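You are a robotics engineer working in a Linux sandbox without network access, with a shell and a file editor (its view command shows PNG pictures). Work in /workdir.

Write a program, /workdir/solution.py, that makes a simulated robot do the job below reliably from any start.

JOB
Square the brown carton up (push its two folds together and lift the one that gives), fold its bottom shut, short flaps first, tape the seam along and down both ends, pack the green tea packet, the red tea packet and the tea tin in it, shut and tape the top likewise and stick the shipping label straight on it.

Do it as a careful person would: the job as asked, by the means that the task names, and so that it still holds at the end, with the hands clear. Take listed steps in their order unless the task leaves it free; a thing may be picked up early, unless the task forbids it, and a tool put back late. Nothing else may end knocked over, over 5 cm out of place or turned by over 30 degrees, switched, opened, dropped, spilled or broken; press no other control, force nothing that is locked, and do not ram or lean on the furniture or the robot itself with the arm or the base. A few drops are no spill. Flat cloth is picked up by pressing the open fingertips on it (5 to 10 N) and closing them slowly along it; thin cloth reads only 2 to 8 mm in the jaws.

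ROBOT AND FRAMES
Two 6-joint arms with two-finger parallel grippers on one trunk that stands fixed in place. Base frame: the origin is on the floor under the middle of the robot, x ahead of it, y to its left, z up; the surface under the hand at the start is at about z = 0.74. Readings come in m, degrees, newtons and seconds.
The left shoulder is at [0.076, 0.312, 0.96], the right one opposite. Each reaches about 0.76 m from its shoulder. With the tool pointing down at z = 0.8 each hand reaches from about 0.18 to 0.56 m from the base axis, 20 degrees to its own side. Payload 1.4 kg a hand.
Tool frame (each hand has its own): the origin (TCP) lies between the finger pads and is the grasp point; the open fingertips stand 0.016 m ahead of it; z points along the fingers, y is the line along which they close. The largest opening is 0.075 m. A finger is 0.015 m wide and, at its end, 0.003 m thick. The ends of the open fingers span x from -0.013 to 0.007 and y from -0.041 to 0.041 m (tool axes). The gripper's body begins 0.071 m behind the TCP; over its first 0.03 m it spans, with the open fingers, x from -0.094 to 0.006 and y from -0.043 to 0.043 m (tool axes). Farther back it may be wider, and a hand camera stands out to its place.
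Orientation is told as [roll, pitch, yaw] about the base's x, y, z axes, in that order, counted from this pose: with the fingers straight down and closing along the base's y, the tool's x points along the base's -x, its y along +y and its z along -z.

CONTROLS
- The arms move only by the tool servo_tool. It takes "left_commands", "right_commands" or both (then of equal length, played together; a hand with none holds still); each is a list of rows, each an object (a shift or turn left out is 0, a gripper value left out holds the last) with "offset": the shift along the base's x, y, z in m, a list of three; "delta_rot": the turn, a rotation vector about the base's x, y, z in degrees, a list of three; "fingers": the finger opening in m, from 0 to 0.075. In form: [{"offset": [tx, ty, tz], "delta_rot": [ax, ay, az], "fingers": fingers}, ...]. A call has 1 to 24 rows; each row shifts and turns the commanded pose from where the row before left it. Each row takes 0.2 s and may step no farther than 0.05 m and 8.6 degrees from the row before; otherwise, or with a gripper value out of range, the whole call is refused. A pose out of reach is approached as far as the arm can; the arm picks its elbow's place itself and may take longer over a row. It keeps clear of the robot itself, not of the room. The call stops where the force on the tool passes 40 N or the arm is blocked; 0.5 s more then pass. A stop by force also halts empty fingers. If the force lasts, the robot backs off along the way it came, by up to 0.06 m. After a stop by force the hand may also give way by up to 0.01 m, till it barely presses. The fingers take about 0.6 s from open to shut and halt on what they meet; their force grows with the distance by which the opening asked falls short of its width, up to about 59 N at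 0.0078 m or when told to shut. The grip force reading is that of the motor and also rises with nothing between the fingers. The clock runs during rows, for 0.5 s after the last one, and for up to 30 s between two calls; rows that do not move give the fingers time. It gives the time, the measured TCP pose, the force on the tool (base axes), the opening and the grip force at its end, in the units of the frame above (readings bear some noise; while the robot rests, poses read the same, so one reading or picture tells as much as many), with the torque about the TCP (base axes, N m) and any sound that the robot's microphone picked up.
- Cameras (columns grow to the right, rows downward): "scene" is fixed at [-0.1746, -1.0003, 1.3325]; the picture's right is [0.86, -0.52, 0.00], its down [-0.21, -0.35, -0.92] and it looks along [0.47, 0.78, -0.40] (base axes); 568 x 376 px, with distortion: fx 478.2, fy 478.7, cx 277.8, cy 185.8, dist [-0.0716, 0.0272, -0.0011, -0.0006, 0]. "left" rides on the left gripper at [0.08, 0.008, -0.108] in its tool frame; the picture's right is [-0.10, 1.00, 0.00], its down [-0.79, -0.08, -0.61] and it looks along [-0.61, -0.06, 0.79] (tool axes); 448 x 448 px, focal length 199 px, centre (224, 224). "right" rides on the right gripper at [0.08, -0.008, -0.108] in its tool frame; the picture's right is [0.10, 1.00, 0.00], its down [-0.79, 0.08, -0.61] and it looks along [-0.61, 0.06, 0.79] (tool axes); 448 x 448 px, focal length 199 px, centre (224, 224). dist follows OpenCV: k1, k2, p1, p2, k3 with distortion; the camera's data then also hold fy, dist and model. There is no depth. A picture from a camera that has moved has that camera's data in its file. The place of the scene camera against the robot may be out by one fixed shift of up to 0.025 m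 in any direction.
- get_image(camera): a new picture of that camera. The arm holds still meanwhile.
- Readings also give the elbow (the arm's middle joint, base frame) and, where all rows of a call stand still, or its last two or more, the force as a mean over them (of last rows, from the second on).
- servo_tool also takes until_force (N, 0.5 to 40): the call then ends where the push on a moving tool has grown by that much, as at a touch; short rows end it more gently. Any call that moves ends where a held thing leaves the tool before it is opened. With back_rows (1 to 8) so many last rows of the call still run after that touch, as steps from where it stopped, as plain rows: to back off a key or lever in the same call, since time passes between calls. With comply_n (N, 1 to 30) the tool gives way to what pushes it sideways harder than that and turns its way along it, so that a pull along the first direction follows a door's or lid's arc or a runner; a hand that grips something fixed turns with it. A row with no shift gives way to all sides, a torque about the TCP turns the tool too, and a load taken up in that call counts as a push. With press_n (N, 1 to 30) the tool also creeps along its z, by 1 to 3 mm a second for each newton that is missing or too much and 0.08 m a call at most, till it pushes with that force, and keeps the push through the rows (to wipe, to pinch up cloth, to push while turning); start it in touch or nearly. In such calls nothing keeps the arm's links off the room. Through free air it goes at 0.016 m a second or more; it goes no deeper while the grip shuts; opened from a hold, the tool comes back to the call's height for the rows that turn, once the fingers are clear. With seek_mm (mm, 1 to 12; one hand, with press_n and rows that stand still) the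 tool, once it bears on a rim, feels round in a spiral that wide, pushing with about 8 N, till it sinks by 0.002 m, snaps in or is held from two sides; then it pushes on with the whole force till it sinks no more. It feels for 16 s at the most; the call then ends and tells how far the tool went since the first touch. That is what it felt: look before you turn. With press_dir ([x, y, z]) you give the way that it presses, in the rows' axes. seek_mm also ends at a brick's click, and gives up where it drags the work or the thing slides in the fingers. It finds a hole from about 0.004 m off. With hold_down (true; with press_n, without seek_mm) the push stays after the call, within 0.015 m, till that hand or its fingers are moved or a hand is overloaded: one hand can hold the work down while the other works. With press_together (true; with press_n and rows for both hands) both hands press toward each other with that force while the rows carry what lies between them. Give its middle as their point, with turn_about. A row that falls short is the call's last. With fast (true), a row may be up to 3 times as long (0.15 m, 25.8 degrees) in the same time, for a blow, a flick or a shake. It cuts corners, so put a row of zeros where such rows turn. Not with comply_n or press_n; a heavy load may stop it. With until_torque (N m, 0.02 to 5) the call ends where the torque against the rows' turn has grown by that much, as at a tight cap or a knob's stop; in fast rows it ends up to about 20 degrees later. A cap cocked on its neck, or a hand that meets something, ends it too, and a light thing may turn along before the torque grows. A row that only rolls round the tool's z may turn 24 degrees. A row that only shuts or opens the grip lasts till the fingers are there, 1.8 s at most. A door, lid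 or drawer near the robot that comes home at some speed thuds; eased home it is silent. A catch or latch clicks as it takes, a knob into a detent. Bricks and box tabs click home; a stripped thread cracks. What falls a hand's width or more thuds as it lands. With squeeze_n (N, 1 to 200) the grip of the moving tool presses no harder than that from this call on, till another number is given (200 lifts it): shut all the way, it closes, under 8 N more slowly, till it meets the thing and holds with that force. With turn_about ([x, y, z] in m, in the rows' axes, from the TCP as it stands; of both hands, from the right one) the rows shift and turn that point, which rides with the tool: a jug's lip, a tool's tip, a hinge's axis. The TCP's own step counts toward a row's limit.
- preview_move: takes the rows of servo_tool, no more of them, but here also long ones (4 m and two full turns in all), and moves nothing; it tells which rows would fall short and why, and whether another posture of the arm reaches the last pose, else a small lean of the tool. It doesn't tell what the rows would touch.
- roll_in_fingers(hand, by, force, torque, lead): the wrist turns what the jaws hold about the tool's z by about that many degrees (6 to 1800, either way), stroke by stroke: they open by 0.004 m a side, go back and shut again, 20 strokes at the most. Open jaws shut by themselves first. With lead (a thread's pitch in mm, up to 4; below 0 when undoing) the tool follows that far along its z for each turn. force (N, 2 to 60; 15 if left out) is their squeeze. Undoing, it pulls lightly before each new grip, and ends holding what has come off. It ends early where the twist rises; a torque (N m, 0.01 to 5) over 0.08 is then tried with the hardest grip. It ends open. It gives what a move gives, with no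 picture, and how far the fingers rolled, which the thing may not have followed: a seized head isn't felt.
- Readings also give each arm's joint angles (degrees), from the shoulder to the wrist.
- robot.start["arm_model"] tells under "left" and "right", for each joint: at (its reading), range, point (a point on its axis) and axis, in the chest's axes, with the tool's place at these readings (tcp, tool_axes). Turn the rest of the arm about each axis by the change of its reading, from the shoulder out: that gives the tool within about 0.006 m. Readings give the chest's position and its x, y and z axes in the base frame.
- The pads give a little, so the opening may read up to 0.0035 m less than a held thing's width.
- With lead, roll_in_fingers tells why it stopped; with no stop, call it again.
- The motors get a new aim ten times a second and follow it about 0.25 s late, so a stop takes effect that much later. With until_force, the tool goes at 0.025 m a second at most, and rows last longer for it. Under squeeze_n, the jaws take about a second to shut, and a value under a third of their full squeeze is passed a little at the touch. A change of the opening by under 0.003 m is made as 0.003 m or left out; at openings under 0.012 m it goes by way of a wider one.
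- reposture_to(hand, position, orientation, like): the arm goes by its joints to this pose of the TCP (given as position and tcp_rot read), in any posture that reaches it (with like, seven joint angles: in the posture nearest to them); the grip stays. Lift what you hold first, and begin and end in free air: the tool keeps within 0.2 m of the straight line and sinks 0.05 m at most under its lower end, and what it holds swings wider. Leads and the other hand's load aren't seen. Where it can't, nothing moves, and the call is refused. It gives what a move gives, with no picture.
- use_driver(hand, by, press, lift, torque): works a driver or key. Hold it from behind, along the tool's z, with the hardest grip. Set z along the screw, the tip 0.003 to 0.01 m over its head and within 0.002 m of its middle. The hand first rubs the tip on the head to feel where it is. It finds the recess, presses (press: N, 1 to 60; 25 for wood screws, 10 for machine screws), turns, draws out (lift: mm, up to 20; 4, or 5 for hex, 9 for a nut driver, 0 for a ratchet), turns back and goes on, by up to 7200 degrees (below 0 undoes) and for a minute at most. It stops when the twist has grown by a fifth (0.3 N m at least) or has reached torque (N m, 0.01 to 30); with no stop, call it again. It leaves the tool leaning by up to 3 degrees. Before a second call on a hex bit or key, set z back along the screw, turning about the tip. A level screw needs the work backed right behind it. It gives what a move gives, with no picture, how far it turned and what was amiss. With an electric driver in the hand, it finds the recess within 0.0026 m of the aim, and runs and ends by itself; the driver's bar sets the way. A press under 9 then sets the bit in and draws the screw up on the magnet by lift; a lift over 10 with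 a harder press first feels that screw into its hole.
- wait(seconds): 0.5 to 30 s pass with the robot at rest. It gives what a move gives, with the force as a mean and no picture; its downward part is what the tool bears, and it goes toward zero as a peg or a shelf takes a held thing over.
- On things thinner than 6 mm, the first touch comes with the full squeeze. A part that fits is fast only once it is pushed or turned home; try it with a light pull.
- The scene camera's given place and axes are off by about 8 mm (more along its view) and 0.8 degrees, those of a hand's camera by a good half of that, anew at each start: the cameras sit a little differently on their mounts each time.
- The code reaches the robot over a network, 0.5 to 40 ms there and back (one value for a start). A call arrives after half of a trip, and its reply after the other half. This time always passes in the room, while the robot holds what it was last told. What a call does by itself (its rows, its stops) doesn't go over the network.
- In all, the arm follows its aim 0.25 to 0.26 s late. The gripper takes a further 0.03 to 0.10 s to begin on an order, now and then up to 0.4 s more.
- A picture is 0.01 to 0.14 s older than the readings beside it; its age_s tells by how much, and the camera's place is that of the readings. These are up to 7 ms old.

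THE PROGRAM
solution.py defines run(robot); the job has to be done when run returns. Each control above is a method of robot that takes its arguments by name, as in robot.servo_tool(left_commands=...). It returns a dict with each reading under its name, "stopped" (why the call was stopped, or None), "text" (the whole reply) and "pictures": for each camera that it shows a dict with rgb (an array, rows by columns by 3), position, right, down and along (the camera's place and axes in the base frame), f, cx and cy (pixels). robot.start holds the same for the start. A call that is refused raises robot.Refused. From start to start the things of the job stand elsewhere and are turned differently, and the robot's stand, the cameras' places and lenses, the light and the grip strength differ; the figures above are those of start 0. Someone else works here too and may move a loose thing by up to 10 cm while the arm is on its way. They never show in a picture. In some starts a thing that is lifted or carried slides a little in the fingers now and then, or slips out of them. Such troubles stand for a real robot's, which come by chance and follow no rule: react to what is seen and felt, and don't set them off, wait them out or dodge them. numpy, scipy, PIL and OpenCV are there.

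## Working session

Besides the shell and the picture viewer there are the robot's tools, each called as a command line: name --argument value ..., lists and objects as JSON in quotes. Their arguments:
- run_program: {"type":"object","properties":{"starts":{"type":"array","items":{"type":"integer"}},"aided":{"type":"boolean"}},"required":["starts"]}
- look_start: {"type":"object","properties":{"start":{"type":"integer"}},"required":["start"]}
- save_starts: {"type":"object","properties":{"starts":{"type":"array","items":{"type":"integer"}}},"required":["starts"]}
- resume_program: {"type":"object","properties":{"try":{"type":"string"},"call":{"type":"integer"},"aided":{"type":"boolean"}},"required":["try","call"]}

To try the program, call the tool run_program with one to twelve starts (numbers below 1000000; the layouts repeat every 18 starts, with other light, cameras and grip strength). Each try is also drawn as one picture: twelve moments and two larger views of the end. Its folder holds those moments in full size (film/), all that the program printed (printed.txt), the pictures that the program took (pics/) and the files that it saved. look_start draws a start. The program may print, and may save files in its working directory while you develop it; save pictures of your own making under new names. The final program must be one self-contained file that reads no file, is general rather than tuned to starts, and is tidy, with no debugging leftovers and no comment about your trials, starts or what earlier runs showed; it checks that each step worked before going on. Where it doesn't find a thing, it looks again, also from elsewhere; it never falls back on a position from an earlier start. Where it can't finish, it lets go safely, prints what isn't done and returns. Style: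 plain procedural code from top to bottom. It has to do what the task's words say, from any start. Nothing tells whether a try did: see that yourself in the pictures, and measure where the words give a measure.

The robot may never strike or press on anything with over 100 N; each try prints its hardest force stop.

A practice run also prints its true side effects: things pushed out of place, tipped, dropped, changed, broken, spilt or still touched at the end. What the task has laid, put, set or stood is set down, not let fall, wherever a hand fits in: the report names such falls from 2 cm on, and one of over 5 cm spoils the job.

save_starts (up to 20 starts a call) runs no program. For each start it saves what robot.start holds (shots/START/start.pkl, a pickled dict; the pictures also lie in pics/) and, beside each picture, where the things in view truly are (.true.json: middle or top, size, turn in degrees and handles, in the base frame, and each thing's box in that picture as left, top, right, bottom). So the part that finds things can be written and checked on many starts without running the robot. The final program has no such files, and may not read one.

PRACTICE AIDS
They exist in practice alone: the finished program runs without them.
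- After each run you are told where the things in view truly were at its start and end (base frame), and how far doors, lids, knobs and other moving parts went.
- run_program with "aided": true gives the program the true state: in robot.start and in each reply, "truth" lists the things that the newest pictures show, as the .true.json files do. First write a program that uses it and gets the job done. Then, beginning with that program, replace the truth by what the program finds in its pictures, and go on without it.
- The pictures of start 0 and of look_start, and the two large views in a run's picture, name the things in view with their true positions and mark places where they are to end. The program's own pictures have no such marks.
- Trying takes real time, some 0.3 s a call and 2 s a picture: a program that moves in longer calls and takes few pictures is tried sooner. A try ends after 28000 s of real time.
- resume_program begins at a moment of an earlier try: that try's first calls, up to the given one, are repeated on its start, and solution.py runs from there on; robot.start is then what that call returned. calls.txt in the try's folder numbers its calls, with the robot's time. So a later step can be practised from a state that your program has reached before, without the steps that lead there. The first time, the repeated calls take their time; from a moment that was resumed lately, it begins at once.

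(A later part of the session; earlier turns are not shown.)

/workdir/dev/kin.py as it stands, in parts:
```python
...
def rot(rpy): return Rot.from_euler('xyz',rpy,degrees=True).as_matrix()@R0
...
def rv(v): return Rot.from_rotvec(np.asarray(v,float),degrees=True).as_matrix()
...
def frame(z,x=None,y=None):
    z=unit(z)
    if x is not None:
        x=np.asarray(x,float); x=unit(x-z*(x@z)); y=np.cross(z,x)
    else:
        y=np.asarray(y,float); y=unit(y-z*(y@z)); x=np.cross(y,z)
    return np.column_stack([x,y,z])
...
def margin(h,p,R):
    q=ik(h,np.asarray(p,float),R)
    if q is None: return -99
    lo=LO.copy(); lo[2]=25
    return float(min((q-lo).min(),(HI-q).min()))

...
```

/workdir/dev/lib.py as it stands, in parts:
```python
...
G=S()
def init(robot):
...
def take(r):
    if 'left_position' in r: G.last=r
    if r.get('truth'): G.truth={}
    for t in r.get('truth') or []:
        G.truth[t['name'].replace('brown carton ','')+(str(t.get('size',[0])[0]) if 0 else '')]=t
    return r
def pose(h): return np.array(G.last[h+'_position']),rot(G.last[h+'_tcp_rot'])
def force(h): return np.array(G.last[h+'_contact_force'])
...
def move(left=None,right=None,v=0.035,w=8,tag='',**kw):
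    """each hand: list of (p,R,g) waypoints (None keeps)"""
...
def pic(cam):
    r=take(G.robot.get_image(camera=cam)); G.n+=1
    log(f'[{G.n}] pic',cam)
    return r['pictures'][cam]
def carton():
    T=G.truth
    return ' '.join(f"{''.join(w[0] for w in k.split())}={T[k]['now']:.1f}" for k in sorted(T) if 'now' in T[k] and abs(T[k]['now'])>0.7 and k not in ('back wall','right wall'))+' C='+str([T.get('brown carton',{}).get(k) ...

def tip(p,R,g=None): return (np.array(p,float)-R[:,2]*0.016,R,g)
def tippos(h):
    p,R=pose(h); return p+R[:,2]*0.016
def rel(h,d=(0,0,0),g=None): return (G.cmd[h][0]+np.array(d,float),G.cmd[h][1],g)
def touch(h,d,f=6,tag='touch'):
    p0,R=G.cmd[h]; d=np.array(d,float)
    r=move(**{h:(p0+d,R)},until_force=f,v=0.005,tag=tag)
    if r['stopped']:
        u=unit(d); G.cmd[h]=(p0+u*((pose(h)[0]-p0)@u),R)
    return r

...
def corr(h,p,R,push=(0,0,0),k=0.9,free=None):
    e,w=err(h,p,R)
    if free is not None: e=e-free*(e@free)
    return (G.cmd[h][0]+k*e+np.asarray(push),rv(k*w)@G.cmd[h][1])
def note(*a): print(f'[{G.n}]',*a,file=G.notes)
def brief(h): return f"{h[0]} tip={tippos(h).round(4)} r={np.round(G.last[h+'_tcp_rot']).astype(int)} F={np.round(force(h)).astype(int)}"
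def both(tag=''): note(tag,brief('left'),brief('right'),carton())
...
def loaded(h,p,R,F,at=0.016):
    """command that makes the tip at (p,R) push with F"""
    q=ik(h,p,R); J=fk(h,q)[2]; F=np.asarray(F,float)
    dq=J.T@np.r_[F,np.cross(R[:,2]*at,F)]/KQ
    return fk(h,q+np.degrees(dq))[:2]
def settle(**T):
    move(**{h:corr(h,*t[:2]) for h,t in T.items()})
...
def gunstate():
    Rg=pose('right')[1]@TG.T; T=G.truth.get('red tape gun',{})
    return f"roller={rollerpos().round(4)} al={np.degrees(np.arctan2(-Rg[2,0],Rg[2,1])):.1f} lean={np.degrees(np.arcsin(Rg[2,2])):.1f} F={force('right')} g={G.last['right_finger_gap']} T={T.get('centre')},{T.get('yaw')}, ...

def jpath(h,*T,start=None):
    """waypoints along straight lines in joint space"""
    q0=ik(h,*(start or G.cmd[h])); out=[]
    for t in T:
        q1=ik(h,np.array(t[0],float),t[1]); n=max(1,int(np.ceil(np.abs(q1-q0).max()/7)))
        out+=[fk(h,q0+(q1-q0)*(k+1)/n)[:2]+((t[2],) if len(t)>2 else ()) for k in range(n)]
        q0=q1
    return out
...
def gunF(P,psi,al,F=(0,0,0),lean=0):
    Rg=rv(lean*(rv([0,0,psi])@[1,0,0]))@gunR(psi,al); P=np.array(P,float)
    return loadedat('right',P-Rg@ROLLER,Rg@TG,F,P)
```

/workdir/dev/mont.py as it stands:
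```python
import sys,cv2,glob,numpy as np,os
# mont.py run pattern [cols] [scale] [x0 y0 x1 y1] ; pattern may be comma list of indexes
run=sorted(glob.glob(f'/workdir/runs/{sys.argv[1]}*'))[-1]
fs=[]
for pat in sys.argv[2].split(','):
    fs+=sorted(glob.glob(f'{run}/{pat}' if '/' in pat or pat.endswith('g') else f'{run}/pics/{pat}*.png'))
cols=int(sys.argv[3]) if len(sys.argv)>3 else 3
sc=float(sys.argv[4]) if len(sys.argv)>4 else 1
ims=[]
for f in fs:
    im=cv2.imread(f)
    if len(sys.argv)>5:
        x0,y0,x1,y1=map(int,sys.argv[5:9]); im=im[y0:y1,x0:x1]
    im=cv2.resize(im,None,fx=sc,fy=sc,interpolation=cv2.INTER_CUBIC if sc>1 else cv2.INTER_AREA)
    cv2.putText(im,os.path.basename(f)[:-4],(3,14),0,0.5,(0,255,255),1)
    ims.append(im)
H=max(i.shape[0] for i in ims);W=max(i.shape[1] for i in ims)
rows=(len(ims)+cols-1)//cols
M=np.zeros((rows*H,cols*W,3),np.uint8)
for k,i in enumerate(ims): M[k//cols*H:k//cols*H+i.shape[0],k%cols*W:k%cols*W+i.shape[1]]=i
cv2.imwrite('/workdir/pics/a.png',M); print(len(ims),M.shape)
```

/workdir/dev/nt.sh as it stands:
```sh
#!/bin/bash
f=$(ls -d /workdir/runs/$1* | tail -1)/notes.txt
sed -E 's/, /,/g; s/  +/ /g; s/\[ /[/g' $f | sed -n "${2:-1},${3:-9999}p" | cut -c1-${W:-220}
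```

```bash
cd /workdir; dev/nt.sh 016; python3 dev/mont.py 016 '0[234]?_scene' 3 2 230 150 480 320
```

```text
[0] resumed /workdir/runs/014_start0/rec.jsonl
[1] roller=[0.4549 -0.3413 0.7928] al=69.3 lean=7.3 F=[0.9 -0.1 -6.5] g=0.0218 T=[0.473,-0.334,0.941],-104.0,83
[2] 2 roller=[0.4349 -0.334 0.7629] al=71.1 lean=10.1 F=[0.7 0.1 -0.8] g=0.0218 T=[0.462,-0.329,0.912],-114.0,81
[3] 2 roller=[0.4364 -0.3064 0.7646] al=70.6 lean=9.4 F=[0.6 -0.1 -1.4] g=0.0218 T=[0.461,-0.302,0.913],-111.0,81 lw=2.0 C=[[0.43,-0.141,0.745],-91.0,2]
[5] 5 roller=[0.4354 -0.3051 0.7635] al=70.9 lean=9.4 F=[3.2 -0.3 -0.1] g=0.0218 T=[0.461,-0.302,0.913],-111.0,81
[6] 5 roller=[0.4321 -0.2778 0.7644] al=70.2 lean=9.2 F=[-0.8 -1.1 -1. ] g=0.0218 T=[0.456,-0.274,0.914],-108.0,82 lw=2.0 C=[[0.43,-0.141,0.745],-91.0,2]
[8] 10 roller=[0.4303 -0.2775 0.7632] al=70.8 lean=9.3 F=[0.3 0.9 4.2] g=0.0218 T=[0.456,-0.275,0.914],-110.0,82
[9] 10 roller=[0.4286 -0.2504 0.7635] al=70.3 lean=8.9 F=[-2.1 -2.2 3.2] g=0.0218 T=[0.453,-0.248,0.915],-107.0,82 lw=2.0 C=[[0.43,-0.141,0.742],-91.0,0]
[11] 15 roller=[0.428 -0.2492 0.7614] al=70.3 lean=8.9 F=[-1.5 -0.7 12.6] g=0.0218 T=[0.453,-0.248,0.914],-108.0,82
[12] 15 roller=[0.4234 -0.2211 0.7623] al=70.1 lean=8.9 F=[-0.4 -2.3 7. ] g=0.0218 T=[0.448,-0.22,0.915],-107.0,82 lw=2.0 C=[[0.43,-0.141,0.742],-91.0,0]
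[14] 20 roller=[0.4209 -0.221 0.7604] al=70.1 lean=9.2 F=[-1.7 -1.7 15.1] g=0.0218 T=[0.448,-0.22,0.914],-107.0,82
[15] 20 roller=[0.4171 -0.1967 0.761 ] al=69.4 lean=9.2 F=[-1.1 -3.5 11.6] g=0.0218 T=[0.444,-0.194,0.915],-106.0,82 lw=2.0 C=[[0.43,-0.141,0.742],-91.0,0]
[17] 25 roller=[0.4158 -0.1966 0.7587] al=69.5 lean=9.2 F=[0.3 -1.5 18.4] g=0.0218 T=[0.444,-0.195,0.914],-106.0,82
[18] 25 roller=[0.4138 -0.1551 0.7573] al=71.5 lean=8.6 F=[-0.1 -2.9 16. ] g=0.0218 T=[0.441,-0.159,0.913],-107.0,82 lw=2.0 C=[[0.43,-0.141,0.742],-91.0,0]
6 (680, 1500, 3)
```

View /workdir/pics/a.png

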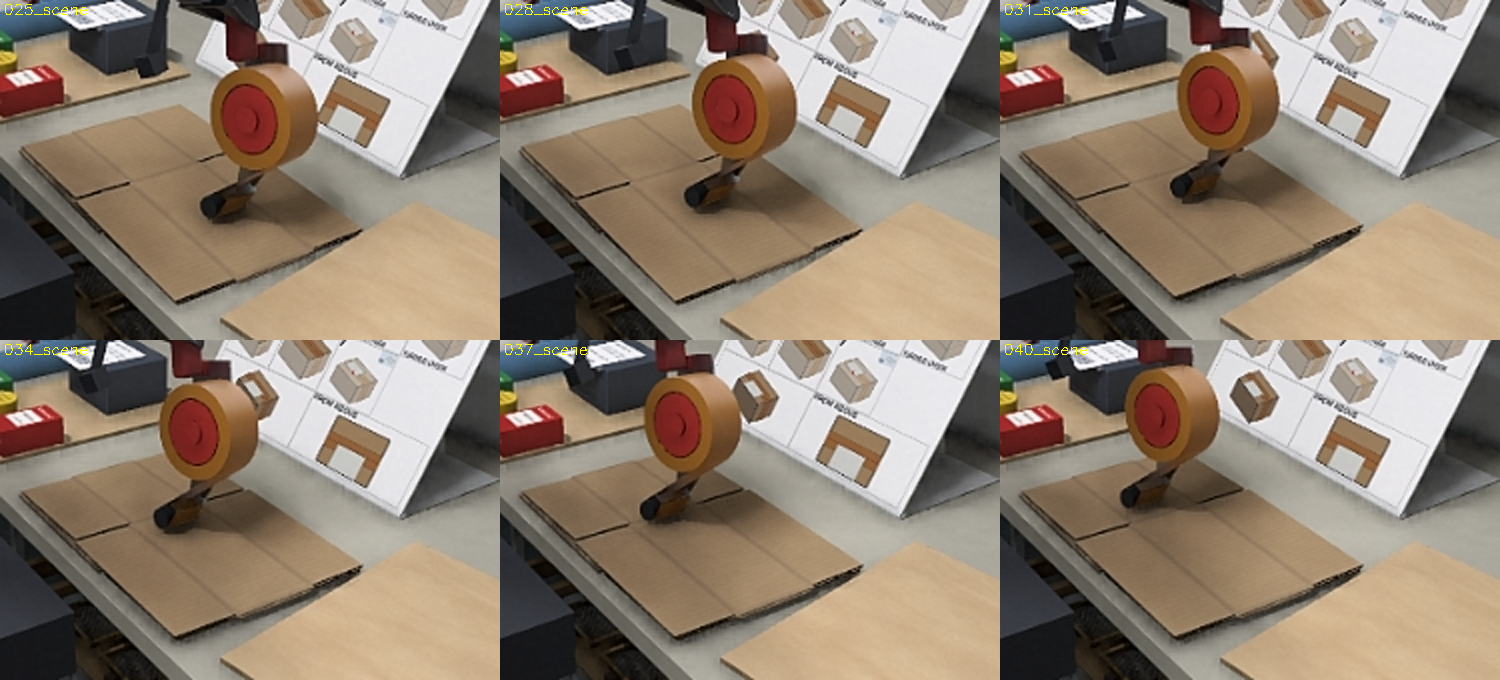

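```bash
cd /workdir; cat > solution.py <<'E'
import sys; sys.path.insert(0,'/workdir/dev')
from lib import *
def run(robot):
    init(robot)
    psi=100; t=rv([0,0,psi])@[1,0,0]
    for al,P0,Fs in ((70,[0.47,-0.34,0.79],(6,15)),(40,[0.5,-0.3,0.79],(6,12)),(115,[0.45,-0.3,0.79],(6,10))):
        P=np.array(P0); lean=0
        move(right=jpath('right',gunF(P,psi,al,lean=lean))); note(gunstate())
        P[2]=0.764
        for F in Fs:
            for k in range(3):
                move(right=gunF(P,psi,al,[0,0,-F],lean),v=0.008)
                lean+=0.8*(G.truth['red tape gun']['tilt']-90)
            note(al,F,lean,gunstate())
            P=P+t*0.04
            r=move(right=gunF(P,psi,al,[0,0,-F],lean),v=0.008); note(F,gunstate(),carton()); pic('scene')
        move(right=rel('right',[0,0,0.06]))
E
```

```text
(no output)
```

resume_program --try "014_start0" --call 15 --aided true

```text
start 0: the program ran to its end; ended at 62 s after 36 calls; force stops 0; side effects: order gun is still touched; picture: runs/017_start0/film.png
truly, at the start (base frame, m): brown carton middle [0.43, -0.141, 0.742], turned -91.0 degrees; tea packet middle [0.379, 0.246, 0.768], turned -91.0 degrees; brown carton inside top [0.385, -0.141, 0.818], turned -91.0 degrees; tea packet middle [0.376, 0.084, 0.768], turned -91.0 degrees; tea tin middle [0.378, 0.165, 0.768], turned -91.0 degrees; shipping label middle [0.548, 0.162, 0.823], turned -91.0 degrees; brown carton left bottom flap middle [0.345, -0.11, 0.748], turned to 0.0 degrees (shut 90.0, open 0.0); brown carton front bottom flap middle [0.341, -0.14, 0.742], turned to 0.0 degrees (shut 90.0, open 0.0); brown carton left wall middle [0.43, -0.111, 0.748], turned to 2.0 degrees (shut 90.0, open 0.0); brown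 carton back bottom flap middle [0.339, -0.29, 0.751], turned to 0.0 degrees (shut 90.0, open 0.0); brown carton left top flap middle [0.515, -0.112, 0.748], turned to 0.0 degrees (shut 90.0, open 0.0); brown carton back wall middle [0.427, -0.291, 0.751], turned to 178.0 degrees (shut 90.0, open 0.0); brown carton right bottom flap middle [0.342, -0.32, 0.744], turned to -0.0 degrees (shut 90.0, open 0.0); brown carton front top flap middle [0.519, -0.143, 0.742], turned to 0.0 degrees (shut 90.0, open 0.0); brown carton right wall middle [0.427, -0.321, 0.744], turned to 2.0 degrees (shut 90.0, open 0.0); brown carton back top flap middle [0.516, -0.292, 0.751], turned to 0.0 degrees (shut 90.0, open 0.0)
truly, at the end (base frame, m): brown carton middle [0.43, -0.141, 0.742], turned -91.0 degrees; tea packet middle [0.379, 0.246, 0.768], turned -91.0 degrees; brown carton inside top [0.385, -0.14, 0.818], turned -91.0 degrees; tea packet middle [0.376, 0.084, 0.768], turned -91.0 degrees; tea tin middle [0.378, 0.165, 0.768], turned -91.0 degrees; shipping label middle [0.548, 0.162, 0.823], turned -91.0 degrees; red tape gun middle [0.437, -0.347, 0.918], turned 98.0 degrees; brown carton back wall middle [0.427, -0.291, 0.751], turned to 178.0 degrees (shut 90.0, open 0.0); brown carton right wall middle [0.427, -0.321, 0.744], turned to 2.0 degrees (shut 90.0, open 0.0); brown carton right top flap middle [0.512, -0.322, 0.744], turned to 0.0 degrees (shut 90.0, open 0.0); brown carton back top flap middle [0.516, -0.292, 0.751], turned to 0.4 degrees (shut 90.0, open 0.0); brown carton right bottom flap middle [0.342, -0.32, 0.744], turned to 0.0 degrees (shut 90.0, open 0.0); brown carton back bottom flap middle [0.339, -0.29, 0.751], turned to 0.0 degrees (shut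 90.0, open 0.0); parts board middle [0.501, -0.509, 0.744], turned -81.0 degrees; brown carton front top flap middle [0.519, -0.143, 0.742], turned to 0.0 degrees (shut 90.0, open 0.0); brown carton front bottom flap middle [0.341, -0.14, 0.742], turned to 0.1 degrees (shut 90.0, open 0.0)
truly, parts that move: brown carton left bottom flap turns from 90 (shut) to 0 (open) degrees: 0 at the start, 0 to 0 on the way, 0 at the end; brown carton front bottom flap turns from 90 (shut) to 0 (open) degrees: 0 at the start, 0 to 0.1 on the way, 0.1 at the end; brown carton left wall turns from 90 (shut) to 0 (open) degrees: 2 at the start, 2 to 2 on the way, 2 at the end; brown carton back bottom flap turns from 90 (shut) to 0 (open) degrees: 0 at the start, 0 to 0 on the way, 0 at the end; brown carton left top flap turns from 90 (shut) to 0 (open) degrees: 0 at the start, 0 to 0 on the way, 0 at the end; brown carton back wall turns from 90 (shut) to 0 (open) degrees: 178 at the start, 178 to 178 on the way, 178 at the end; brown carton right bottom flap turns from 90 (shut) to 0 (open) degrees: -0 at the start, -0 to -0 on the way, 0 at the end; brown carton front top flap turns from 90 (shut) to 0 (open) degrees: 0 at the start, 0 to 0.1 on the way, 0 at the end
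```

```bash
cd /workdir; dev/nt.sh 017; python3 dev/mont.py 017 '0[2-6]?_scene' 3 2 230 150 480 320
```

```text
[0] resumed /workdir/runs/014_start0/rec.jsonl
[1] roller=[0.4542 -0.3421 0.7899] al=69.3 lean=4.4 F=[0.6 0.1 -6.5] g=0.0218 T=[0.465,-0.336,0.939],-95.0,86
[4] 70 6 -4.0 roller=[0.447 -0.3336 0.7594] al=71.4 lean=1.4 F=[2.5 0.6 5.1] g=0.0218 T=[0.452,-0.333,0.912],-82.0,90
[5] 6 roller=[0.4444 -0.3006 0.7612] al=69.8 lean=1.0 F=[2.8 -0.1 3.2] g=0.0218 T=[0.448,-0.299,0.913],-81.0,90 lw=2.0 C=[[0.43,-0.141,0.745],-91.0,2]
[9] 70 15 -4.0 roller=[0.4394 -0.2994 0.7572] al=70.6 lean=1.4 F=[-1.3 0.2 12.3] g=0.0218 T=[0.446,-0.3,0.913],-80.0,90
[10] 15 roller=[0.4359 -0.2722 0.7589] al=68.2 lean=1.2 F=[0.1 -2.4 11.1] g=0.0218 T=[0.442,-0.269,0.914],-79.0,90 lw=2.0 C=[[0.43,-0.141,0.745],-91.0,2]
[13] roller=[0.481 -0.2898 0.7796] al=41.8 lean=5.3 F=[-3.6 -2.9 -4.2] g=0.0218 T=[0.485,-0.214,0.908],-83.0,85
[16] 40 6 -1.6 roller=[0.4907 -0.2955 0.7667] al=40.8 lean=0.7 F=[1. 1.3 4.7] g=0.0218 T=[0.487,-0.222,0.898],-81.0,90
[17] 6 roller=[0.4846 -0.2561 0.7683] al=40.8 lean=1.0 F=[-1.7 -3.7 2.9] g=0.0218 T=[0.482,-0.183,0.899],-80.0,90 lw=2.0 C=[[0.43,-0.141,0.742],-91.0,0]
[21] 40 12 -1.6 roller=[0.4834 -0.2546 0.7654] al=41.0 lean=1.0 F=[-0.5 0. 10.6] g=0.0218 T=[0.481,-0.183,0.898],-80.0,90
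[22] 12 roller=[0.4765 -0.2175 0.7653] al=40.8 lean=1.1 F=[-0.3 -3.4 8.5] g=0.0218 T=[0.474,-0.146,0.898],-80.0,90 lw=2.0 C=[[0.43,-0.141,0.742],-91.0,0]
[25] roller=[0.4433 -0.3141 0.7838] al=112.3 lean=4.7 F=[2.8 -2.1 -4.2] g=0.0218 T=[0.469,-0.414,0.901],105.0,86
[28] 115 6 -5.6 roller=[0.433 -0.319 0.745] al=111.3 lean=0.9 F=[2.9 -2.5 -3.1] g=0.0218 T=[0.452,-0.415,0.865],98.0,90
[29] 6 roller=[0.4249 -0.2755 0.7465] al=111.7 lean=0.3 F=[2.4 -2.1 -2.5] g=0.0218 T=[0.443,-0.375,0.866],98.0,90 C=[[0.43,-0.141,0.745],-91.0,2]
[33] 115 10 -5.6 roller=[0.425 -0.2774 0.7455] al=111.2 lean=0.4 F=[2.4 -1.9 -1.6] g=0.0218 T=[0.444,-0.374,0.866],98.0,90
[34] 10 roller=[0.4143 -0.2347 0.7462] al=111.8 lean=0.0 F=[2.4 -3.6 3.3] g=0.0218 T=[0.434,-0.333,0.866],98.0,91 C=[[0.43,-0.141,0.742],-91.0,0]
6 (680, 1500, 3)
```

View /workdir/pics/a.png

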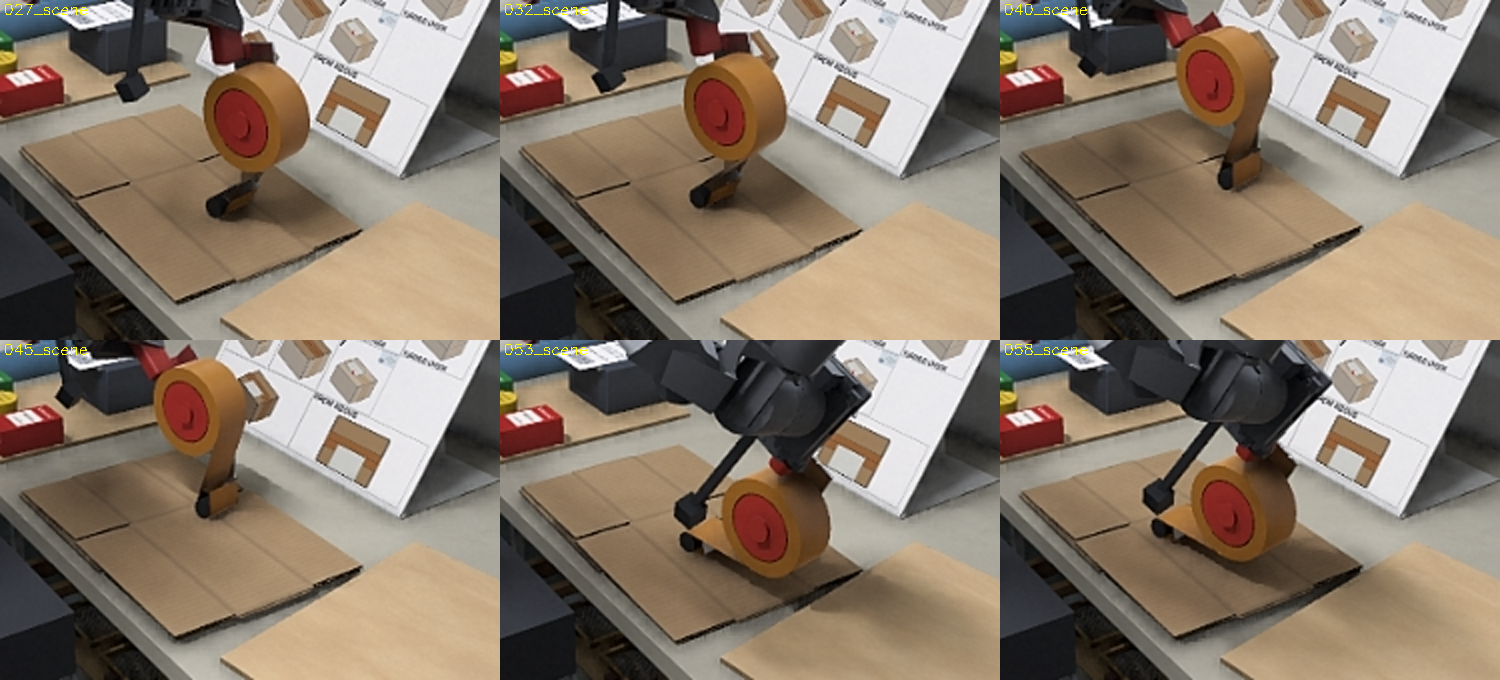

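```bash
cd /workdir/dev; cat > s5.py <<'E'
from kin import *
Z=np.array([0,0,1.])
def pinch(h,c,psi,beta,phi,roll):
    a=rv([0,0,psi])@[1,0,0]; f=np.cross(a,Z); s=1 if h=='left' else -1
    b=np.radians(beta); z=-s*np.cos(b)*a+np.sin(b)*f
    R=rv(phi*a)@frame(z,x=-Z)@rv([0,0,roll])
    return c+s*0.105*a-0.016*R[:,2],R
for cx,cy in ((0.42,-0.1),(0.45,-0.19),(0.48,-0.28)):
  for psi in (60,75,90,105):
    for beta in (30,45,60):
        o=[]
        for h in ('left','right'):
          for z in (0.86,0.92):
            ok=[phi for phi in range(-40,140,5) if margin(h,*pinch(h,np.array([cx,cy,z]),psi,beta,phi,0))>4]
            o.append(f'{ok[0]}..{ok[-1]}' if ok else '-')
        print(cx,cy,psi,beta,o)
E
python3 s5.py
```

```text
0.42 -0.1 60 30 ['0..65', '-5..60', '40..135', '30..135']
0.42 -0.1 60 45 ['0..75', '-5..70', '40..135', '25..135']
0.42 -0.1 60 60 ['5..75', '0..70', '30..135', '15..130']
0.42 -0.1 75 30 ['5..100', '-5..95', '20..135', '5..130']
0.42 -0.1 75 45 ['5..95', '0..90', '20..130', '15..120']
0.42 -0.1 75 60 ['10..90', '0..85', '25..125', '15..115']
0.42 -0.1 90 30 ['15..135', '0..135', '10..105', '5..100']
0.42 -0.1 90 45 ['15..125', '5..120', '15..110', '5..100']
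0.42 -0.1 90 60 ['10..110', '0..105', '15..105', '5..100']
0.42 -0.1 105 30 ['20..135', '5..135', '15..75', '15..65']
0.42 -0.1 105 45 ['15..135', '5..135', '5..90', '0..80']
0.42 -0.1 105 60 ['10..135', '0..130', '10..95', '5..85']
0.45 -0.19 60 30 ['-10..50', '-15..50', '20..135', '10..130']
0.45 -0.19 60 45 ['-5..60', '-10..55', '25..135', '20..125']
0.45 -0.19 60 60 ['-5..60', '-10..55', '30..125', '20..115']
0.45 -0.19 75 30 ['-5..85', '-15..80', '10..110', '5..100']
0.45 -0.19 75 45 ['0..80', '-10..75', '15..110', '5..105']
0.45 -0.19 75 60 ['0..75', '-5..70', '15..110', '5..100']
0.45 -0.19 90 30 ['0..135', '-10..135', '15..80', '15..70']
0.45 -0.19 90 45 ['5..105', '-5..100', '5..95', '0..85']
0.45 -0.19 90 60 ['0..90', '-5..85', '10..95', '5..90']
0.45 -0.19 105 30 ['5..135', '-5..135', '-', '-']
0.45 -0.19 105 45 ['5..135', '-5..135', '5..75', '5..65']
0.45 -0.19 105 60 ['0..120', '-5..110', '5..85', '0..75']
0.48 -0.28 60 30 ['-40..25', '-40..25', '10..115', '5..105']
0.48 -0.28 60 45 ['-25..40', '-25..35', '15..115', '5..105']
0.48 -0.28 60 60 ['-15..40', '-20..40', '15..110', '5..100']
0.48 -0.28 75 30 ['-25..60', '-30..55', '5..85', '0..75']
0.48 -0.28 75 45 ['-15..60', '-20..55', '10..95', '0..85']
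0.48 -0.28 75 60 ['-10..55', '-15..50', '10..95', '5..90']
0.48 -0.28 90 30 ['-15..100', '-25..95', '20..45', '-']
0.48 -0.28 90 45 ['-10..80', '-15..75', '5..75', '0..65']
0.48 -0.28 90 60 ['-10..65', '-15..60', '5..85', '0..75']
0.48 -0.28 105 30 ['-10..135', '-20..135', '-', '-']
0.48 -0.28 105 45 ['-10..115', '-15..110', '10..50', '15..35']
0.48 -0.28 105 60 ['-10..80', '-15..70', '0..70', '0..60']
```

```bash
cd /workdir; cat >> dev/lib.py <<'E'
X,Y,Z=np.eye(3)
def body_points(th):
    """carton frame (a=left, n=front->back, up); origin at the front wall's inner face centre"""
    t=np.radians(th); d=0.15*np.array([-np.cos(t),np.sin(t),0]); A=np.array([.105,0,0]); B=-A; U=np.array([0,0,1.])
    mids=dict(front=0*A,right=B+d/2,back=d,left=A+d/2); out={}
    nrm=dict(front=-Y,back=Y,right=np.array([-np.sin(t),-np.cos(t),0]),left=np.array([np.sin(t),np.cos(t),0]))
    for k,m in mids.items():
        out[(k+' wall' if k!='front' else 'brown carton','centre')]=m+0.0017*nrm[k]
        hz=0.0505 if k in('front','back') else 0.047
        out[(k+' top flap','pivot')]=m+0.0017*nrm[k]+hz*U; out[(k+' bottom flap','pivot')]=m+0.0017*nrm[k]-hz*U
    out[('right wall','pivot')]=B; out[('back wall','pivot')]=B+d; out[('left wall','pivot')]=A+d
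    return out
def true_box():
    """centre, axes (a,n,up), wall angle"""
    T=G.truth
    th=T['left wall']['now'] if 'left wall' in T else T['right wall']['now'] if 'right wall' in T else 180-T['back wall']['now']
    M=body_points(th); ks=[k for k in M if k[0] in T]
    P=np.array([M[k] for k in ks]); Q=np.array([T[k[0]][k[1]] for k in ks])
    R=Rot.align_vectors(Q-Q.mean(0),P-P.mean(0))[0].as_matrix(); o=Q.mean(0)-R@P.mean(0)
    return o+R@(M[('back wall','centre')]-[0,0.0017,0])/2,R,th
def boxnote(tag=''):
    try:
        c,R,th=true_box(); note(tag,'box',c.round(3),'a',R[:,0].round(2),'up',R[:,2].round(2),' '.join(f"{''.join(w[0] for w in k.split())}={t['now']:.0f}" for k,t in sorted(G.truth.items()) if 'flap' in k and abs(t['now'])>0.7),'th',th)
    except Exception as e: note(tag,'box?',e)
def hands(tag=''): note(tag,brief('left'),brief('right'))
def pause(s): take(G.robot.wait(seconds=s)); G.n+=1
def push(h,P,R,F,g=None):
    p,Rc=loaded(h,np.array(P,float)-0.016*R[:,2],R,F); return (p,Rc,g)
E
cat > dev/job.py <<'E'
from lib import *
def flat():
    pic('scene'); c,R,th=true_box(); return c,R[:,0]
def drag(target):
    c,a=flat(); yaw=np.degrees(np.arctan2(a[1],a[0]))-90
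    R=rot([0,-12,yaw]); R1=rot([0,-12,0])
    move(right=jpath('right',tip([*c[:2],0.80],R,0.075)))
    t=tip([*c[:2],0.77],R); move(right=t); settle(right=t)
    touch('right',[0,0,-0.03]); move(right=rel('right',[0,0,-0.002]))
    move(right=(G.cmd['right'][0]+[*(target-c[:2]),0],rv([0,0,-yaw])@G.cmd['right'][1]),v=0.015)
    move(right=rel('right',[0,0,0.06],0.0)); boxnote('dragged')
def open_up():
    for hr in (0.002,0.004,0.001):
        c,a=flat(); c[2]=0.742; A=c+0.18*a; C=c-0.18*a
        RL=rot([-35,-8,15]); RR=rot([0,-8,-15])
        move(left=jpath('left',tip(A+0.011*a+0.07*Z,RL,0.0)))
        move(right=tip(C-0.015*a+0.06*Z,RR,0.0))
        tl=tip(A+0.011*a+0.018*Z,RL);tr=tip(C-0.015*a+0.018*Z,RR)
        move(left=tl,right=tr); settle(left=tl,right=tr)
        touch('left',[0,0,-0.03]);touch('right',[0,0,-0.03])
        pl=pose('left')[0];pr=pose('right')[0]+[0,0,hr]; hands('touch')
        move(left=loaded('left',pl,RL,[0,0,-10]),right=(pr+[0,0,0.001],RR))
        for k in range(6):
            pr[1]=pose('right')[0][1]+0.01
            move(right=corr('right',pr,RR))
            if force('right')[1]<-4.5: break
        hands('pinch')
        z0=pr[2]; dz=G.cmd['right'][0][2]-pr[2]
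        for F in (5,10,15,20,25,30):
            pr[1]=pose('right')[0][1]; pr[2]=z0+0.0004*F
            p,R=loaded('right',pr,RR,[0,F,0])
            if F>5: dz+=0.7*(zz-pose('right')[0][2])
            zz=pr[2]
            r=move(left=loaded('left',pl,RL,[0,-F*0.7,-10]),right=(p+[0,0,dz],R))
            if F>10: both(F)
            if r['stopped'] or true_box()[2]>4: break
        if true_box()[2]>4: break
        move(left=(pose('left')[0]+[0,0.0,0.002],RL),right=(pose('right')[0]+[0,-0.005,-0.005],RR))
        move(left=rel('left',[0,0.01,0.0]),right=rel('right',[0,-0.015,0.0]))
        move(left=rel('left',[0,0,0.06]),right=rel('right',[0,0,0.06]))
    t0=tippos('right'); th0=np.radians(5.7)
    B=t0+0.15*np.array([0,np.cos(th0),-np.sin(th0)])
    def arc(a,F,R,r):
        t=np.radians(a); return push('right',B+r*np.array([0,-np.cos(t),np.sin(t)]),R,[0,F,0])
    for a,F in ((10,20),(15,14),(22,10),(30,8),(45,6),(60,4),(75,3),(90,3),(98,3)):
        move(left=loaded('left',pl,RL,[0,-F*0.7,-10]),right=arc(a,F,rot([a*0.33,-8,-15]),0.15-a*0.0002),v=0.02); boxnote(a)
    pause(8); boxnote('held')
    move(right=[arc(a,0,rot([30,-8,-15]),0.132) for a in (85,70,55,40)],v=0.015); boxnote('back')
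    move(right=rel('right',[0,-0.02,0.04]))
    return pl,RL
def crease(pl,RL):
    pic('scene'); c,Rb,th=true_box(); a=Rb[:,0]
    def top(t,dz=0):
        t=np.radians(t); return o+0.15*(-a*np.cos(t)+Z*np.sin(t))-0.07*a+(0.0033+dz)*Z
    o=c-0.075*(-a*np.cos(np.radians(th))+Z*np.sin(np.radians(th)))
    R=rot([0,-25,0])
    move(right=[tip(tippos('right')*[1,1,0]+Z*0.92,R),tip(top(th,0.03),R)]); settle(right=tip(top(th,0.02),R))
    move(right=tip(top(th,0.0),R)); boxnote('on top'); hands()
    for t in np.arange(th+5,136,8):
        move(right=push('right',top(t),R,2.5*a-6*Z)); boxnote(t); hands()
        if t>88 and pl is not None:
            move(left=(pl+0.003*Z,RL)); move(left=rel('left',[0,0.03,0.02])); move(left=rel('left',[0,0.10,0.12])); pl=None
    move(right=push('right',top(135),R,-6*Z))
    for k in range(2): pause(8); boxnote('held')
    pic('scene')
    move(right=[push('right',top(t),R,-3*Z) for t in (125,115,105,95)],v=0.01); boxnote('up')
    move(right=rel('right',[0,0,0.03])); boxnote('free')
    pause(10); boxnote('free'); pic('scene')
E
cat > solution.py <<'E'
import sys; sys.path.insert(0,'/workdir/dev')
from job import *
def run(robot):
    init(robot)
    drag(np.array([0.44,-0.195]))
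    crease(*open_up())
E
```

```text
(no output)
```

run_program --starts '[0]' --aided true

```text
start 0: the program ran to its end; ended at 94 s after 63 calls; force stops 0; side effects: none; picture: runs/018_start0/film.png
truly, at the start (base frame, m): brown carton middle [0.43, -0.141, 0.742], turned -91.0 degrees; tea packet middle [0.379, 0.246, 0.768], turned -91.0 degrees; brown carton inside top [0.385, -0.141, 0.818], turned -91.0 degrees; tea packet middle [0.376, 0.084, 0.768], turned -91.0 degrees; tea tin middle [0.378, 0.165, 0.768], turned -91.0 degrees; shipping label middle [0.548, 0.162, 0.823], turned -91.0 degrees; brown carton left bottom flap middle [0.345, -0.11, 0.748], turned to 0.0 degrees (shut 90.0, open 0.0); brown carton front bottom flap middle [0.341, -0.14, 0.742], turned to 0.0 degrees (shut 90.0, open 0.0); brown carton left wall middle [0.43, -0.111, 0.748], turned to 2.0 degrees (shut 90.0, open 0.0); brown carton back bottom flap middle [0.339, -0.29, 0.751], turned to 0.0 degrees (shut 90.0, open 0.0); brown carton left top flap middle [0.515, -0.112, 0.748], turned to 0.0 degrees (shut 90.0, open 0.0); brown carton back wall middle [0.427, -0.291, 0.751], turned to 178.0 degrees (shut 90.0, open 0.0); brown carton right bottom flap middle [0.342, -0.32, 0.744], turned to -0.0 degrees (shut 90.0, open 0.0); brown carton front top flap middle [0.519, -0.143, 0.742], turned to 0.0 degrees (shut 90.0, open 0.0); brown carton right wall middle [0.427, -0.321, 0.744], turned to 2.0 degrees (shut 90.0, open 0.0); brown carton back top flap middle [0.516, -0.292, 0.751], turned to 0.0 degrees (shut 90.0, open 0.0)
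truly, at the end (base frame, m): brown carton middle [0.435, -0.115, 0.742], turned -87.0 degrees; tea packet middle [0.379, 0.246, 0.768], turned -91.0 degrees; brown carton inside top [0.39, -0.117, 0.818], turned -87.0 degrees; tea packet middle [0.377, 0.084, 0.768], turned -91.0 degrees; tea tin middle [0.378, 0.165, 0.768], turned -91.0 degrees; shipping label middle [0.548, 0.162, 0.823], turned -91.0 degrees; brown carton back wall middle [0.441, -0.227, 0.844], turned to 138.9 degrees (shut 90.0, open 0.0); brown carton back bottom flap middle [0.353, -0.232, 0.844], turned to 0.0 degrees (shut 90.0, open 0.0); brown carton back top flap middle [0.53, -0.222, 0.844], turned to 0.0 degrees (shut 90.0, open 0.0); parts board middle [0.478, 0.163, 0.744], turned -91.0 degrees; brown carton right wall middle [0.444, -0.277, 0.792], turned to 41.1 degrees (shut 90.0, open 0.0); brown carton left wall middle [0.432, -0.065, 0.794], turned to 41.1 degrees (shut 90.0, open 0.0); label feeder middle [0.574, 0.162, 0.785], turned -91.0 degrees; brown carton right bottom flap middle [0.359, -0.282, 0.791], turned to 0.0 degrees (shut 90.0, open 0.0); brown carton left bottom flap middle [0.347, -0.07, 0.794], turned to 0.0 degrees (shut 90.0, open 0.0); brown carton right top flap middle [0.529, -0.272, 0.791], turned to 0.0 degrees (shut 90.0, open 0.0)
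truly, parts that move: brown carton left bottom flap turns from 90 (shut) to 0 (open) degrees: 0 at the start, 0 to 0 on the way, 0 at the end; brown carton front bottom flap turns from 90 (shut) to 0 (open) degrees: 0 at the start, 0 to 0 on the way, 0 at the end; brown carton left wall turns from 90 (shut) to 0 (open) degrees: 2 at the start, 2 to 94.2 on the way, 41.1 at the end; brown carton back bottom flap turns from 90 (shut) to 0 (open) degrees: 0 at the start, 0 to 0 on the way, 0 at the end; brown carton left top flap turns from 90 (shut) to 0 (open) degrees: 0 at the start, 0 to 0 on the way, 0 at the end; brown carton back wall turns from 90 (shut) to 0 (open) degrees: 178 at the start, 85.8 to 178 on the way, 138.9 at the end; brown carton right bottom flap turns from 90 (shut) to 0 (open) degrees: -0 at the start, -0 to -0 on the way, 0 at the end; brown carton front top flap turns from 90 (shut) to 0 (open) degrees: 0 at the start, 0 to 0.1 on the way, 0.1 at the end
```

```bash
cd /workdir; dev/nt.sh 018
```

```text
[8] dragged box [0.436 -0.207 0.746] a [-0.01 1. 0. ] up [1. 0.01 -0. ] th 2.0
[15] touch l tip=[0.4335 -0.0184 0.7454] r=[-36 -8 15] F=[0 0 1] r tip=[0.4397 -0.4012 0.7405] r=[0 -8 -15] F=[4 0 4]
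[20] pinch l tip=[0.4321 -0.0171 0.7425] r=[-35 -8 15] F=[0 2 10] r tip=[0.4407 -0.3798 0.7426] r=[-2 -9 -14] F=[5 -7 -2]
[23] 15 l tip=[0.4309 -0.0194 0.7443] r=[-36 -7 14] F=[0 10 9] r tip=[0.4438 -0.375 0.7477] r=[0 -8 -15] F=[1 -14 0] lw=2.0 C=[[0.435,-0.119,0.744],-88.0,1]
[24] 20 l tip=[0.4301 -0.0187 0.7448] r=[-35 -7 14] F=[1 14 11] r tip=[0.4447 -0.3713 0.7481] r=[1 -8 -16] F=[3 -20 -1] lw=2.0 C=[[0.434,-0.117,0.744],-87.0,1]
[25] 25 l tip=[0.4288 -0.0186 0.745 ] r=[-35 -7 14] F=[1 20 12] r tip=[0.4461 -0.3673 0.7512] r=[1 -9 -16] F=[4 -25 0] lw=5.8 C=[[0.434,-0.115,0.742],-87.0,0]
[26] 10 box [0.441 -0.188 0.754] a [-0.07 1. 0. ] up [1. 0.07 -0. ] th 8.2
[27] 15 box [0.442 -0.186 0.761] a [-0.07 1. 0. ] up [1. 0.07 -0. ] th 13.2
[28] 22 box [0.441 -0.184 0.769] a [-0.07 1. 0. ] up [1. 0.07 -0. ] th 19.6
[29] 30 box [0.441 -0.18 0.778] a [-0.07 1. 0. ] up [1. 0.07 -0. ] th 27.3
[30] 45 box [0.44 -0.17 0.793] a [-0.07 1. 0. ] up [1. 0.07 -0. ] th 41.2
[31] 60 box [0.44 -0.159 0.804] a [-0.08 1. 0. ] up [1. 0.08 0. ] th 53.7
[32] 75 box [0.436 -0.131 0.82 ] a [-0.06 1. -0.01] up [1. 0.06 -0. ] th 76.8
[33] 90 box [0.435 -0.111 0.83 ] a [-0.06 0.99 -0.08] up [1. 0.06 -0.01] th 88.2
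[34] 98 box [0.439 -0.104 0.828] a [-0.1 0.99 -0.07] up [1. 0.09 -0.02] th 94.1
[35] held box [0.44 -0.104 0.828] a [-0.1 0.99 -0.07] up [0.99 0.1 -0.02] th 94.2
[36] back box [0.438 -0.166 0.798] a [-0.06 1. 0. ] up [1. 0.06 -0. ] th 46.6
[41] on top box [0.438 -0.17 0.793] a [-0.06 1. 0. ] up [1. 0.06 -0. ] th 41.4
[41] l tip=[0.4296 -0.0128 0.7419] r=[-34 -7 15] F=[-1 9 16] r tip=[0.4415 -0.2911 0.8507] r=[0 -24 0] F=[0 0 2]
[42] 50.0 box [0.438 -0.171 0.793] a [-0.06 1. 0. ] up [1. 0.06 0. ] th 41.1
[42] l tip=[0.4296 -0.0128 0.7419] r=[-34 -7 15] F=[-2 9 15] r tip=[0.4371 -0.2773 0.8517] r=[1 -23 -1] F=[-1 0 -2]
[43] 58.0 box [0.438 -0.171 0.793] a [-0.06 1. 0. ] up [1. 0.06 0. ] th 41.1
[43] l tip=[0.4296 -0.0128 0.7419] r=[-34 -7 15] F=[-1 7 17] r tip=[0.4347 -0.2562 0.8636] r=[2 -23 -1] F=[1 0 -2]
[44] 66.0 box [0.438 -0.171 0.793] a [-0.06 1. 0. ] up [1. 0.06 0. ] th 41.1
[44] l tip=[0.4296 -0.0128 0.7419] r=[-34 -7 15] F=[-1 9 16] r tip=[0.434 -0.237 0.8763] r=[2 -23 -1] F=[3 0 -1]
[45] 74.0 box [0.438 -0.171 0.793] a [-0.06 1. -0. ] up [1. 0.06 0. ] th 41.1
[45] l tip=[0.4296 -0.0128 0.7419] r=[-34 -7 15] F=[-2 8 16] r tip=[0.4351 -0.2183 0.8845] r=[2 -23 0] F=[-2 0 -1]
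[46] 82.0 box [0.438 -0.171 0.793] a [-0.06 1. -0. ] up [1. 0.06 0. ] th 41.1
[46] l tip=[0.4296 -0.0128 0.7419] r=[-34 -7 15] F=[-1 8 16] r tip=[0.4324 -0.1987 0.8886] r=[2 -23 0] F=[-5 -1 -1]
[47] 90.0 box [0.438 -0.171 0.793] a [-0.06 1. -0. ] up [1. 0.06 0. ] th 41.1
[47] l tip=[0.4296 -0.0128 0.7419] r=[-34 -7 15] F=[-2 8 16] r tip=[0.4313 -0.1798 0.8916] r=[2 -23 0] F=[-3 -2 0]
[51] 98.0 box [0.438 -0.171 0.793] a [-0.06 1. -0. ] up [1. 0.06 0. ] th 41.1
[51] l tip=[0.4351 0.1142 0.8845] r=[-35 -7 15] F=[0 -1 -2] r tip=[0.4293 -0.1588 0.8912] r=[2 -23 0] F=[-4 -2 0]
[52] 106.0 box [0.438 -0.171 0.793] a [-0.06 1. -0. ] up [1. 0.06 -0. ] th 41.1
[52] l tip=[0.4351 0.1142 0.8846] r=[-35 -7 15] F=[0 0 -2] r tip=[0.4273 -0.1391 0.8866] r=[2 -23 0] F=[-4 -2 -1]
[53] 114.0 box [0.438 -0.171 0.793] a [-0.06 1. -0. ] up [1. 0.06 -0. ] th 41.1
[53] l tip=[0.4352 0.1141 0.8847] r=[-35 -7 15] F=[0 0 -3] r tip=[0.4257 -0.1197 0.8783] r=[2 -22 0] F=[-4 -2 -1]
[54] 122.0 box [0.438 -0.171 0.793] a [-0.06 1. -0. ] up [1. 0.06 -0. ] th 41.1
[54] l tip=[0.4352 0.1141 0.8849] r=[-35 -7 15] F=[0 0 -2] r tip=[0.423 -0.1011 0.8685] r=[2 -22 0] F=[-3 -2 -1]
[55] 130.0 box [0.438 -0.171 0.793] a [-0.06 1. -0. ] up [1. 0.06 -0. ] th 41.1
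[55] l tip=[0.4353 0.1141 0.885 ] r=[-35 -7 15] F=[0 0 -1] r tip=[0.4224 -0.0839 0.8552] r=[2 -22 0] F=[-4 -2 0]
[57] held box [0.438 -0.171 0.793] a [-0.06 1. -0. ] up [1. 0.06 -0. ] th 41.1
[58] held box [0.438 -0.171 0.793] a [-0.06 1. -0. ] up [1. 0.06 -0. ] th 41.1
[60] up box [0.438 -0.171 0.793] a [-0.06 1. -0. ] up [1. 0.06 0. ] th 41.1
[61] free box [0.438 -0.171 0.793] a [-0.06 1. -0. ] up [1. 0.06 0. ] th 41.1
[62] free box [0.438 -0.171 0.793] a [-0.06 1. -0. ] up [1. 0.06 0. ] th 41.1
```

View /workdir/runs/018_start0/film.png

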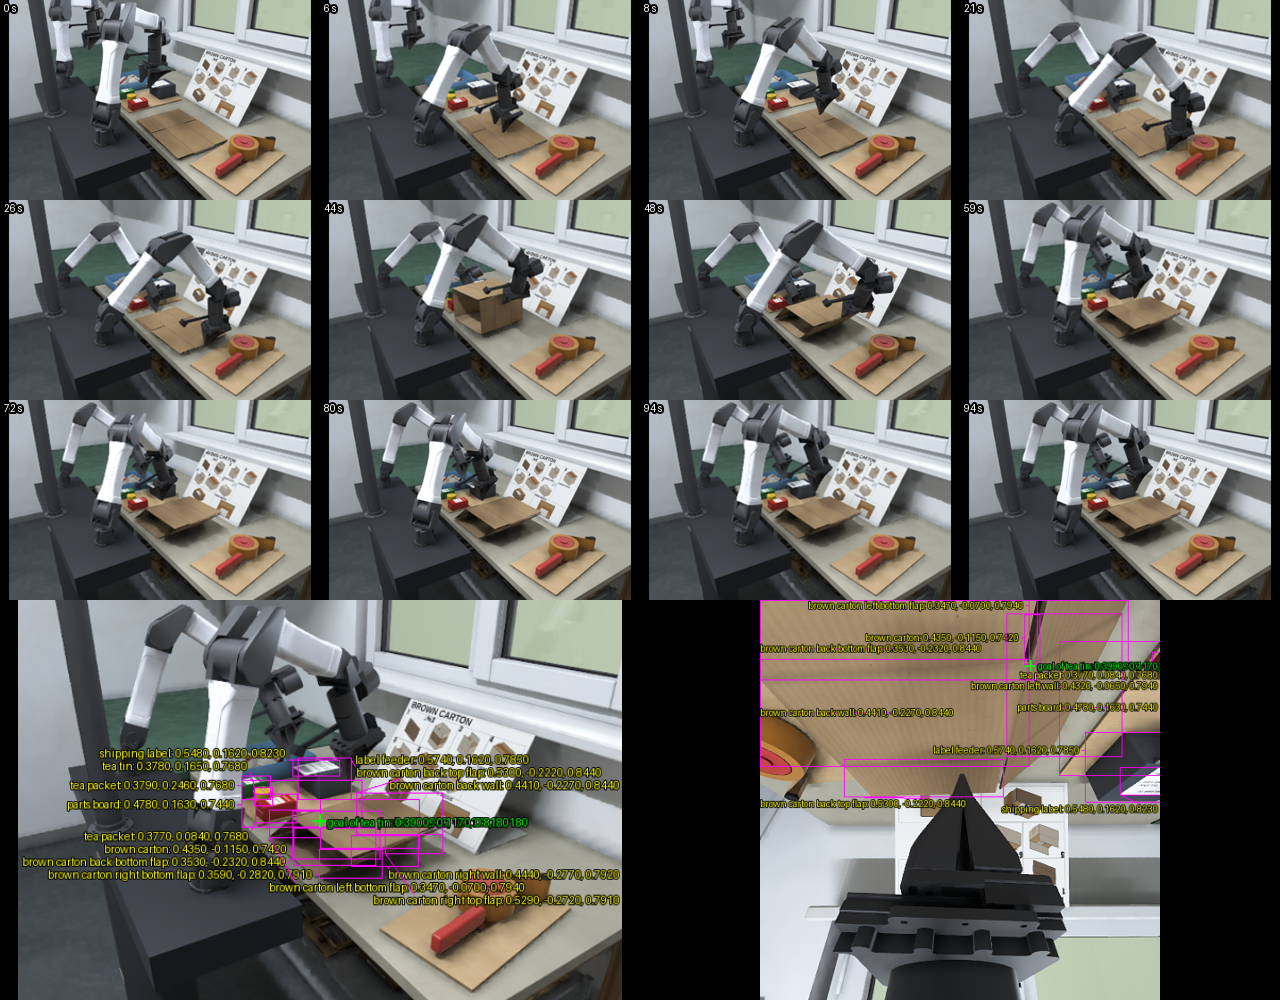

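```bash
cd /workdir; python3 - <<'E'
s=open('dev/job.py').read()
s=s[:s.index('def crease')]+'''def crease(pl,RL):
    pl=pl+[0,-0.03,0]
    move(right=rel('right',[0,-0.04,0.03],0.06))
    move(left=(pl+0.002*Z,RL)); move(left=(pl+0.002*Z-0.005*Y,RL),v=0.01); move(left=loaded('left',pl,RL,[0,0,-8]))
    pic('scene'); c,Rb,th=true_box(); a=Rb[:,0]; boxnote('shifted')
    w=lambda t:-a*np.cos(np.radians(t))+Z*np.sin(np.radians(t))
    B=c-0.075*w(th)-0.105*a
    def low(t,out=0):
        R=rot([40,-15,-10]); n=np.cross(w(t),np.cross(a,Z)); n=n*np.sign(-(n@a))
        return B+0.117*w(t)+(0.0033+out)*n+0.03*R[:,1],R
    def top(t):
        R=rot([np.interp(t,[95,125],[40,5]),-15,-10])
        return B+0.15*w(t)+0.046*a+0.0033*Z-0.03*R[:,1],R
    p,R=low(th,0.012)
    move(right=[tip(p-0.05*R[:,2],R),tip(p,R)]); settle(right=tip(p,R)); boxnote('straddle'); pic('scene')
    for t in (55,70,85):
        move(right=push('right',*low(t),2.5*a),v=0.015); boxnote(t); hands()
    for t in (92,100,110,120,130,135):
        move(right=push('right',*top(t),np.interp(t,[90,110],[2.5,1])*a-8*Z),v=0.015); boxnote(t); hands()
        if t==92:
            pic('scene')
            move(left=[(pl+0.003*Z+0.02*Y,RL),(pl+[0,0.05,0.05],RL),(pl+[-0.03,0.18,0.15],RL)]); boxnote('left off')
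    for hold in (1,10,30):
        p,R=top(135); move(right=push('right',p,R,-8*Z)); pause(hold); boxnote('held')
        move(right=[push('right',top(t)[0],R,-3*Z) for t in (125,115,105,95)],v=0.01); boxnote('up')
        move(right=rel('right',[0,0,0.03])); boxnote('free')
        pause(5); boxnote('free'); pic('scene')
        if hold==30: break
        c,Rb,th=true_box(); a=Rb[:,0]; B=c-0.075*w(th)-0.105*a
        move(right=tip(top(th)[0]+0.01*Z,R))
        move(right=[push('right',top(t)[0],R,1.5*a-9*Z) for t in (th,th+8,100,110,120,130)],v=0.01); boxnote('down')
'''
open('dev/job.py','w').write(s)
E
cat > solution.py <<'E'
import sys; sys.path.insert(0,'/workdir/dev')
from job import *
def run(robot):
    init(robot)
    crease(pose('left')[0]*[1,1,0]+[0,0,0.7454+0.013],rot([-35,-8,15]))
E
sed -n 35,39p runs/018_start0/calls.txt
```

```text
35 43.8 s wait
36 46.8 s servo_tool
37 47.8 s servo_tool
38 47.8 s get_image
39 49.7 s servo_tool
```

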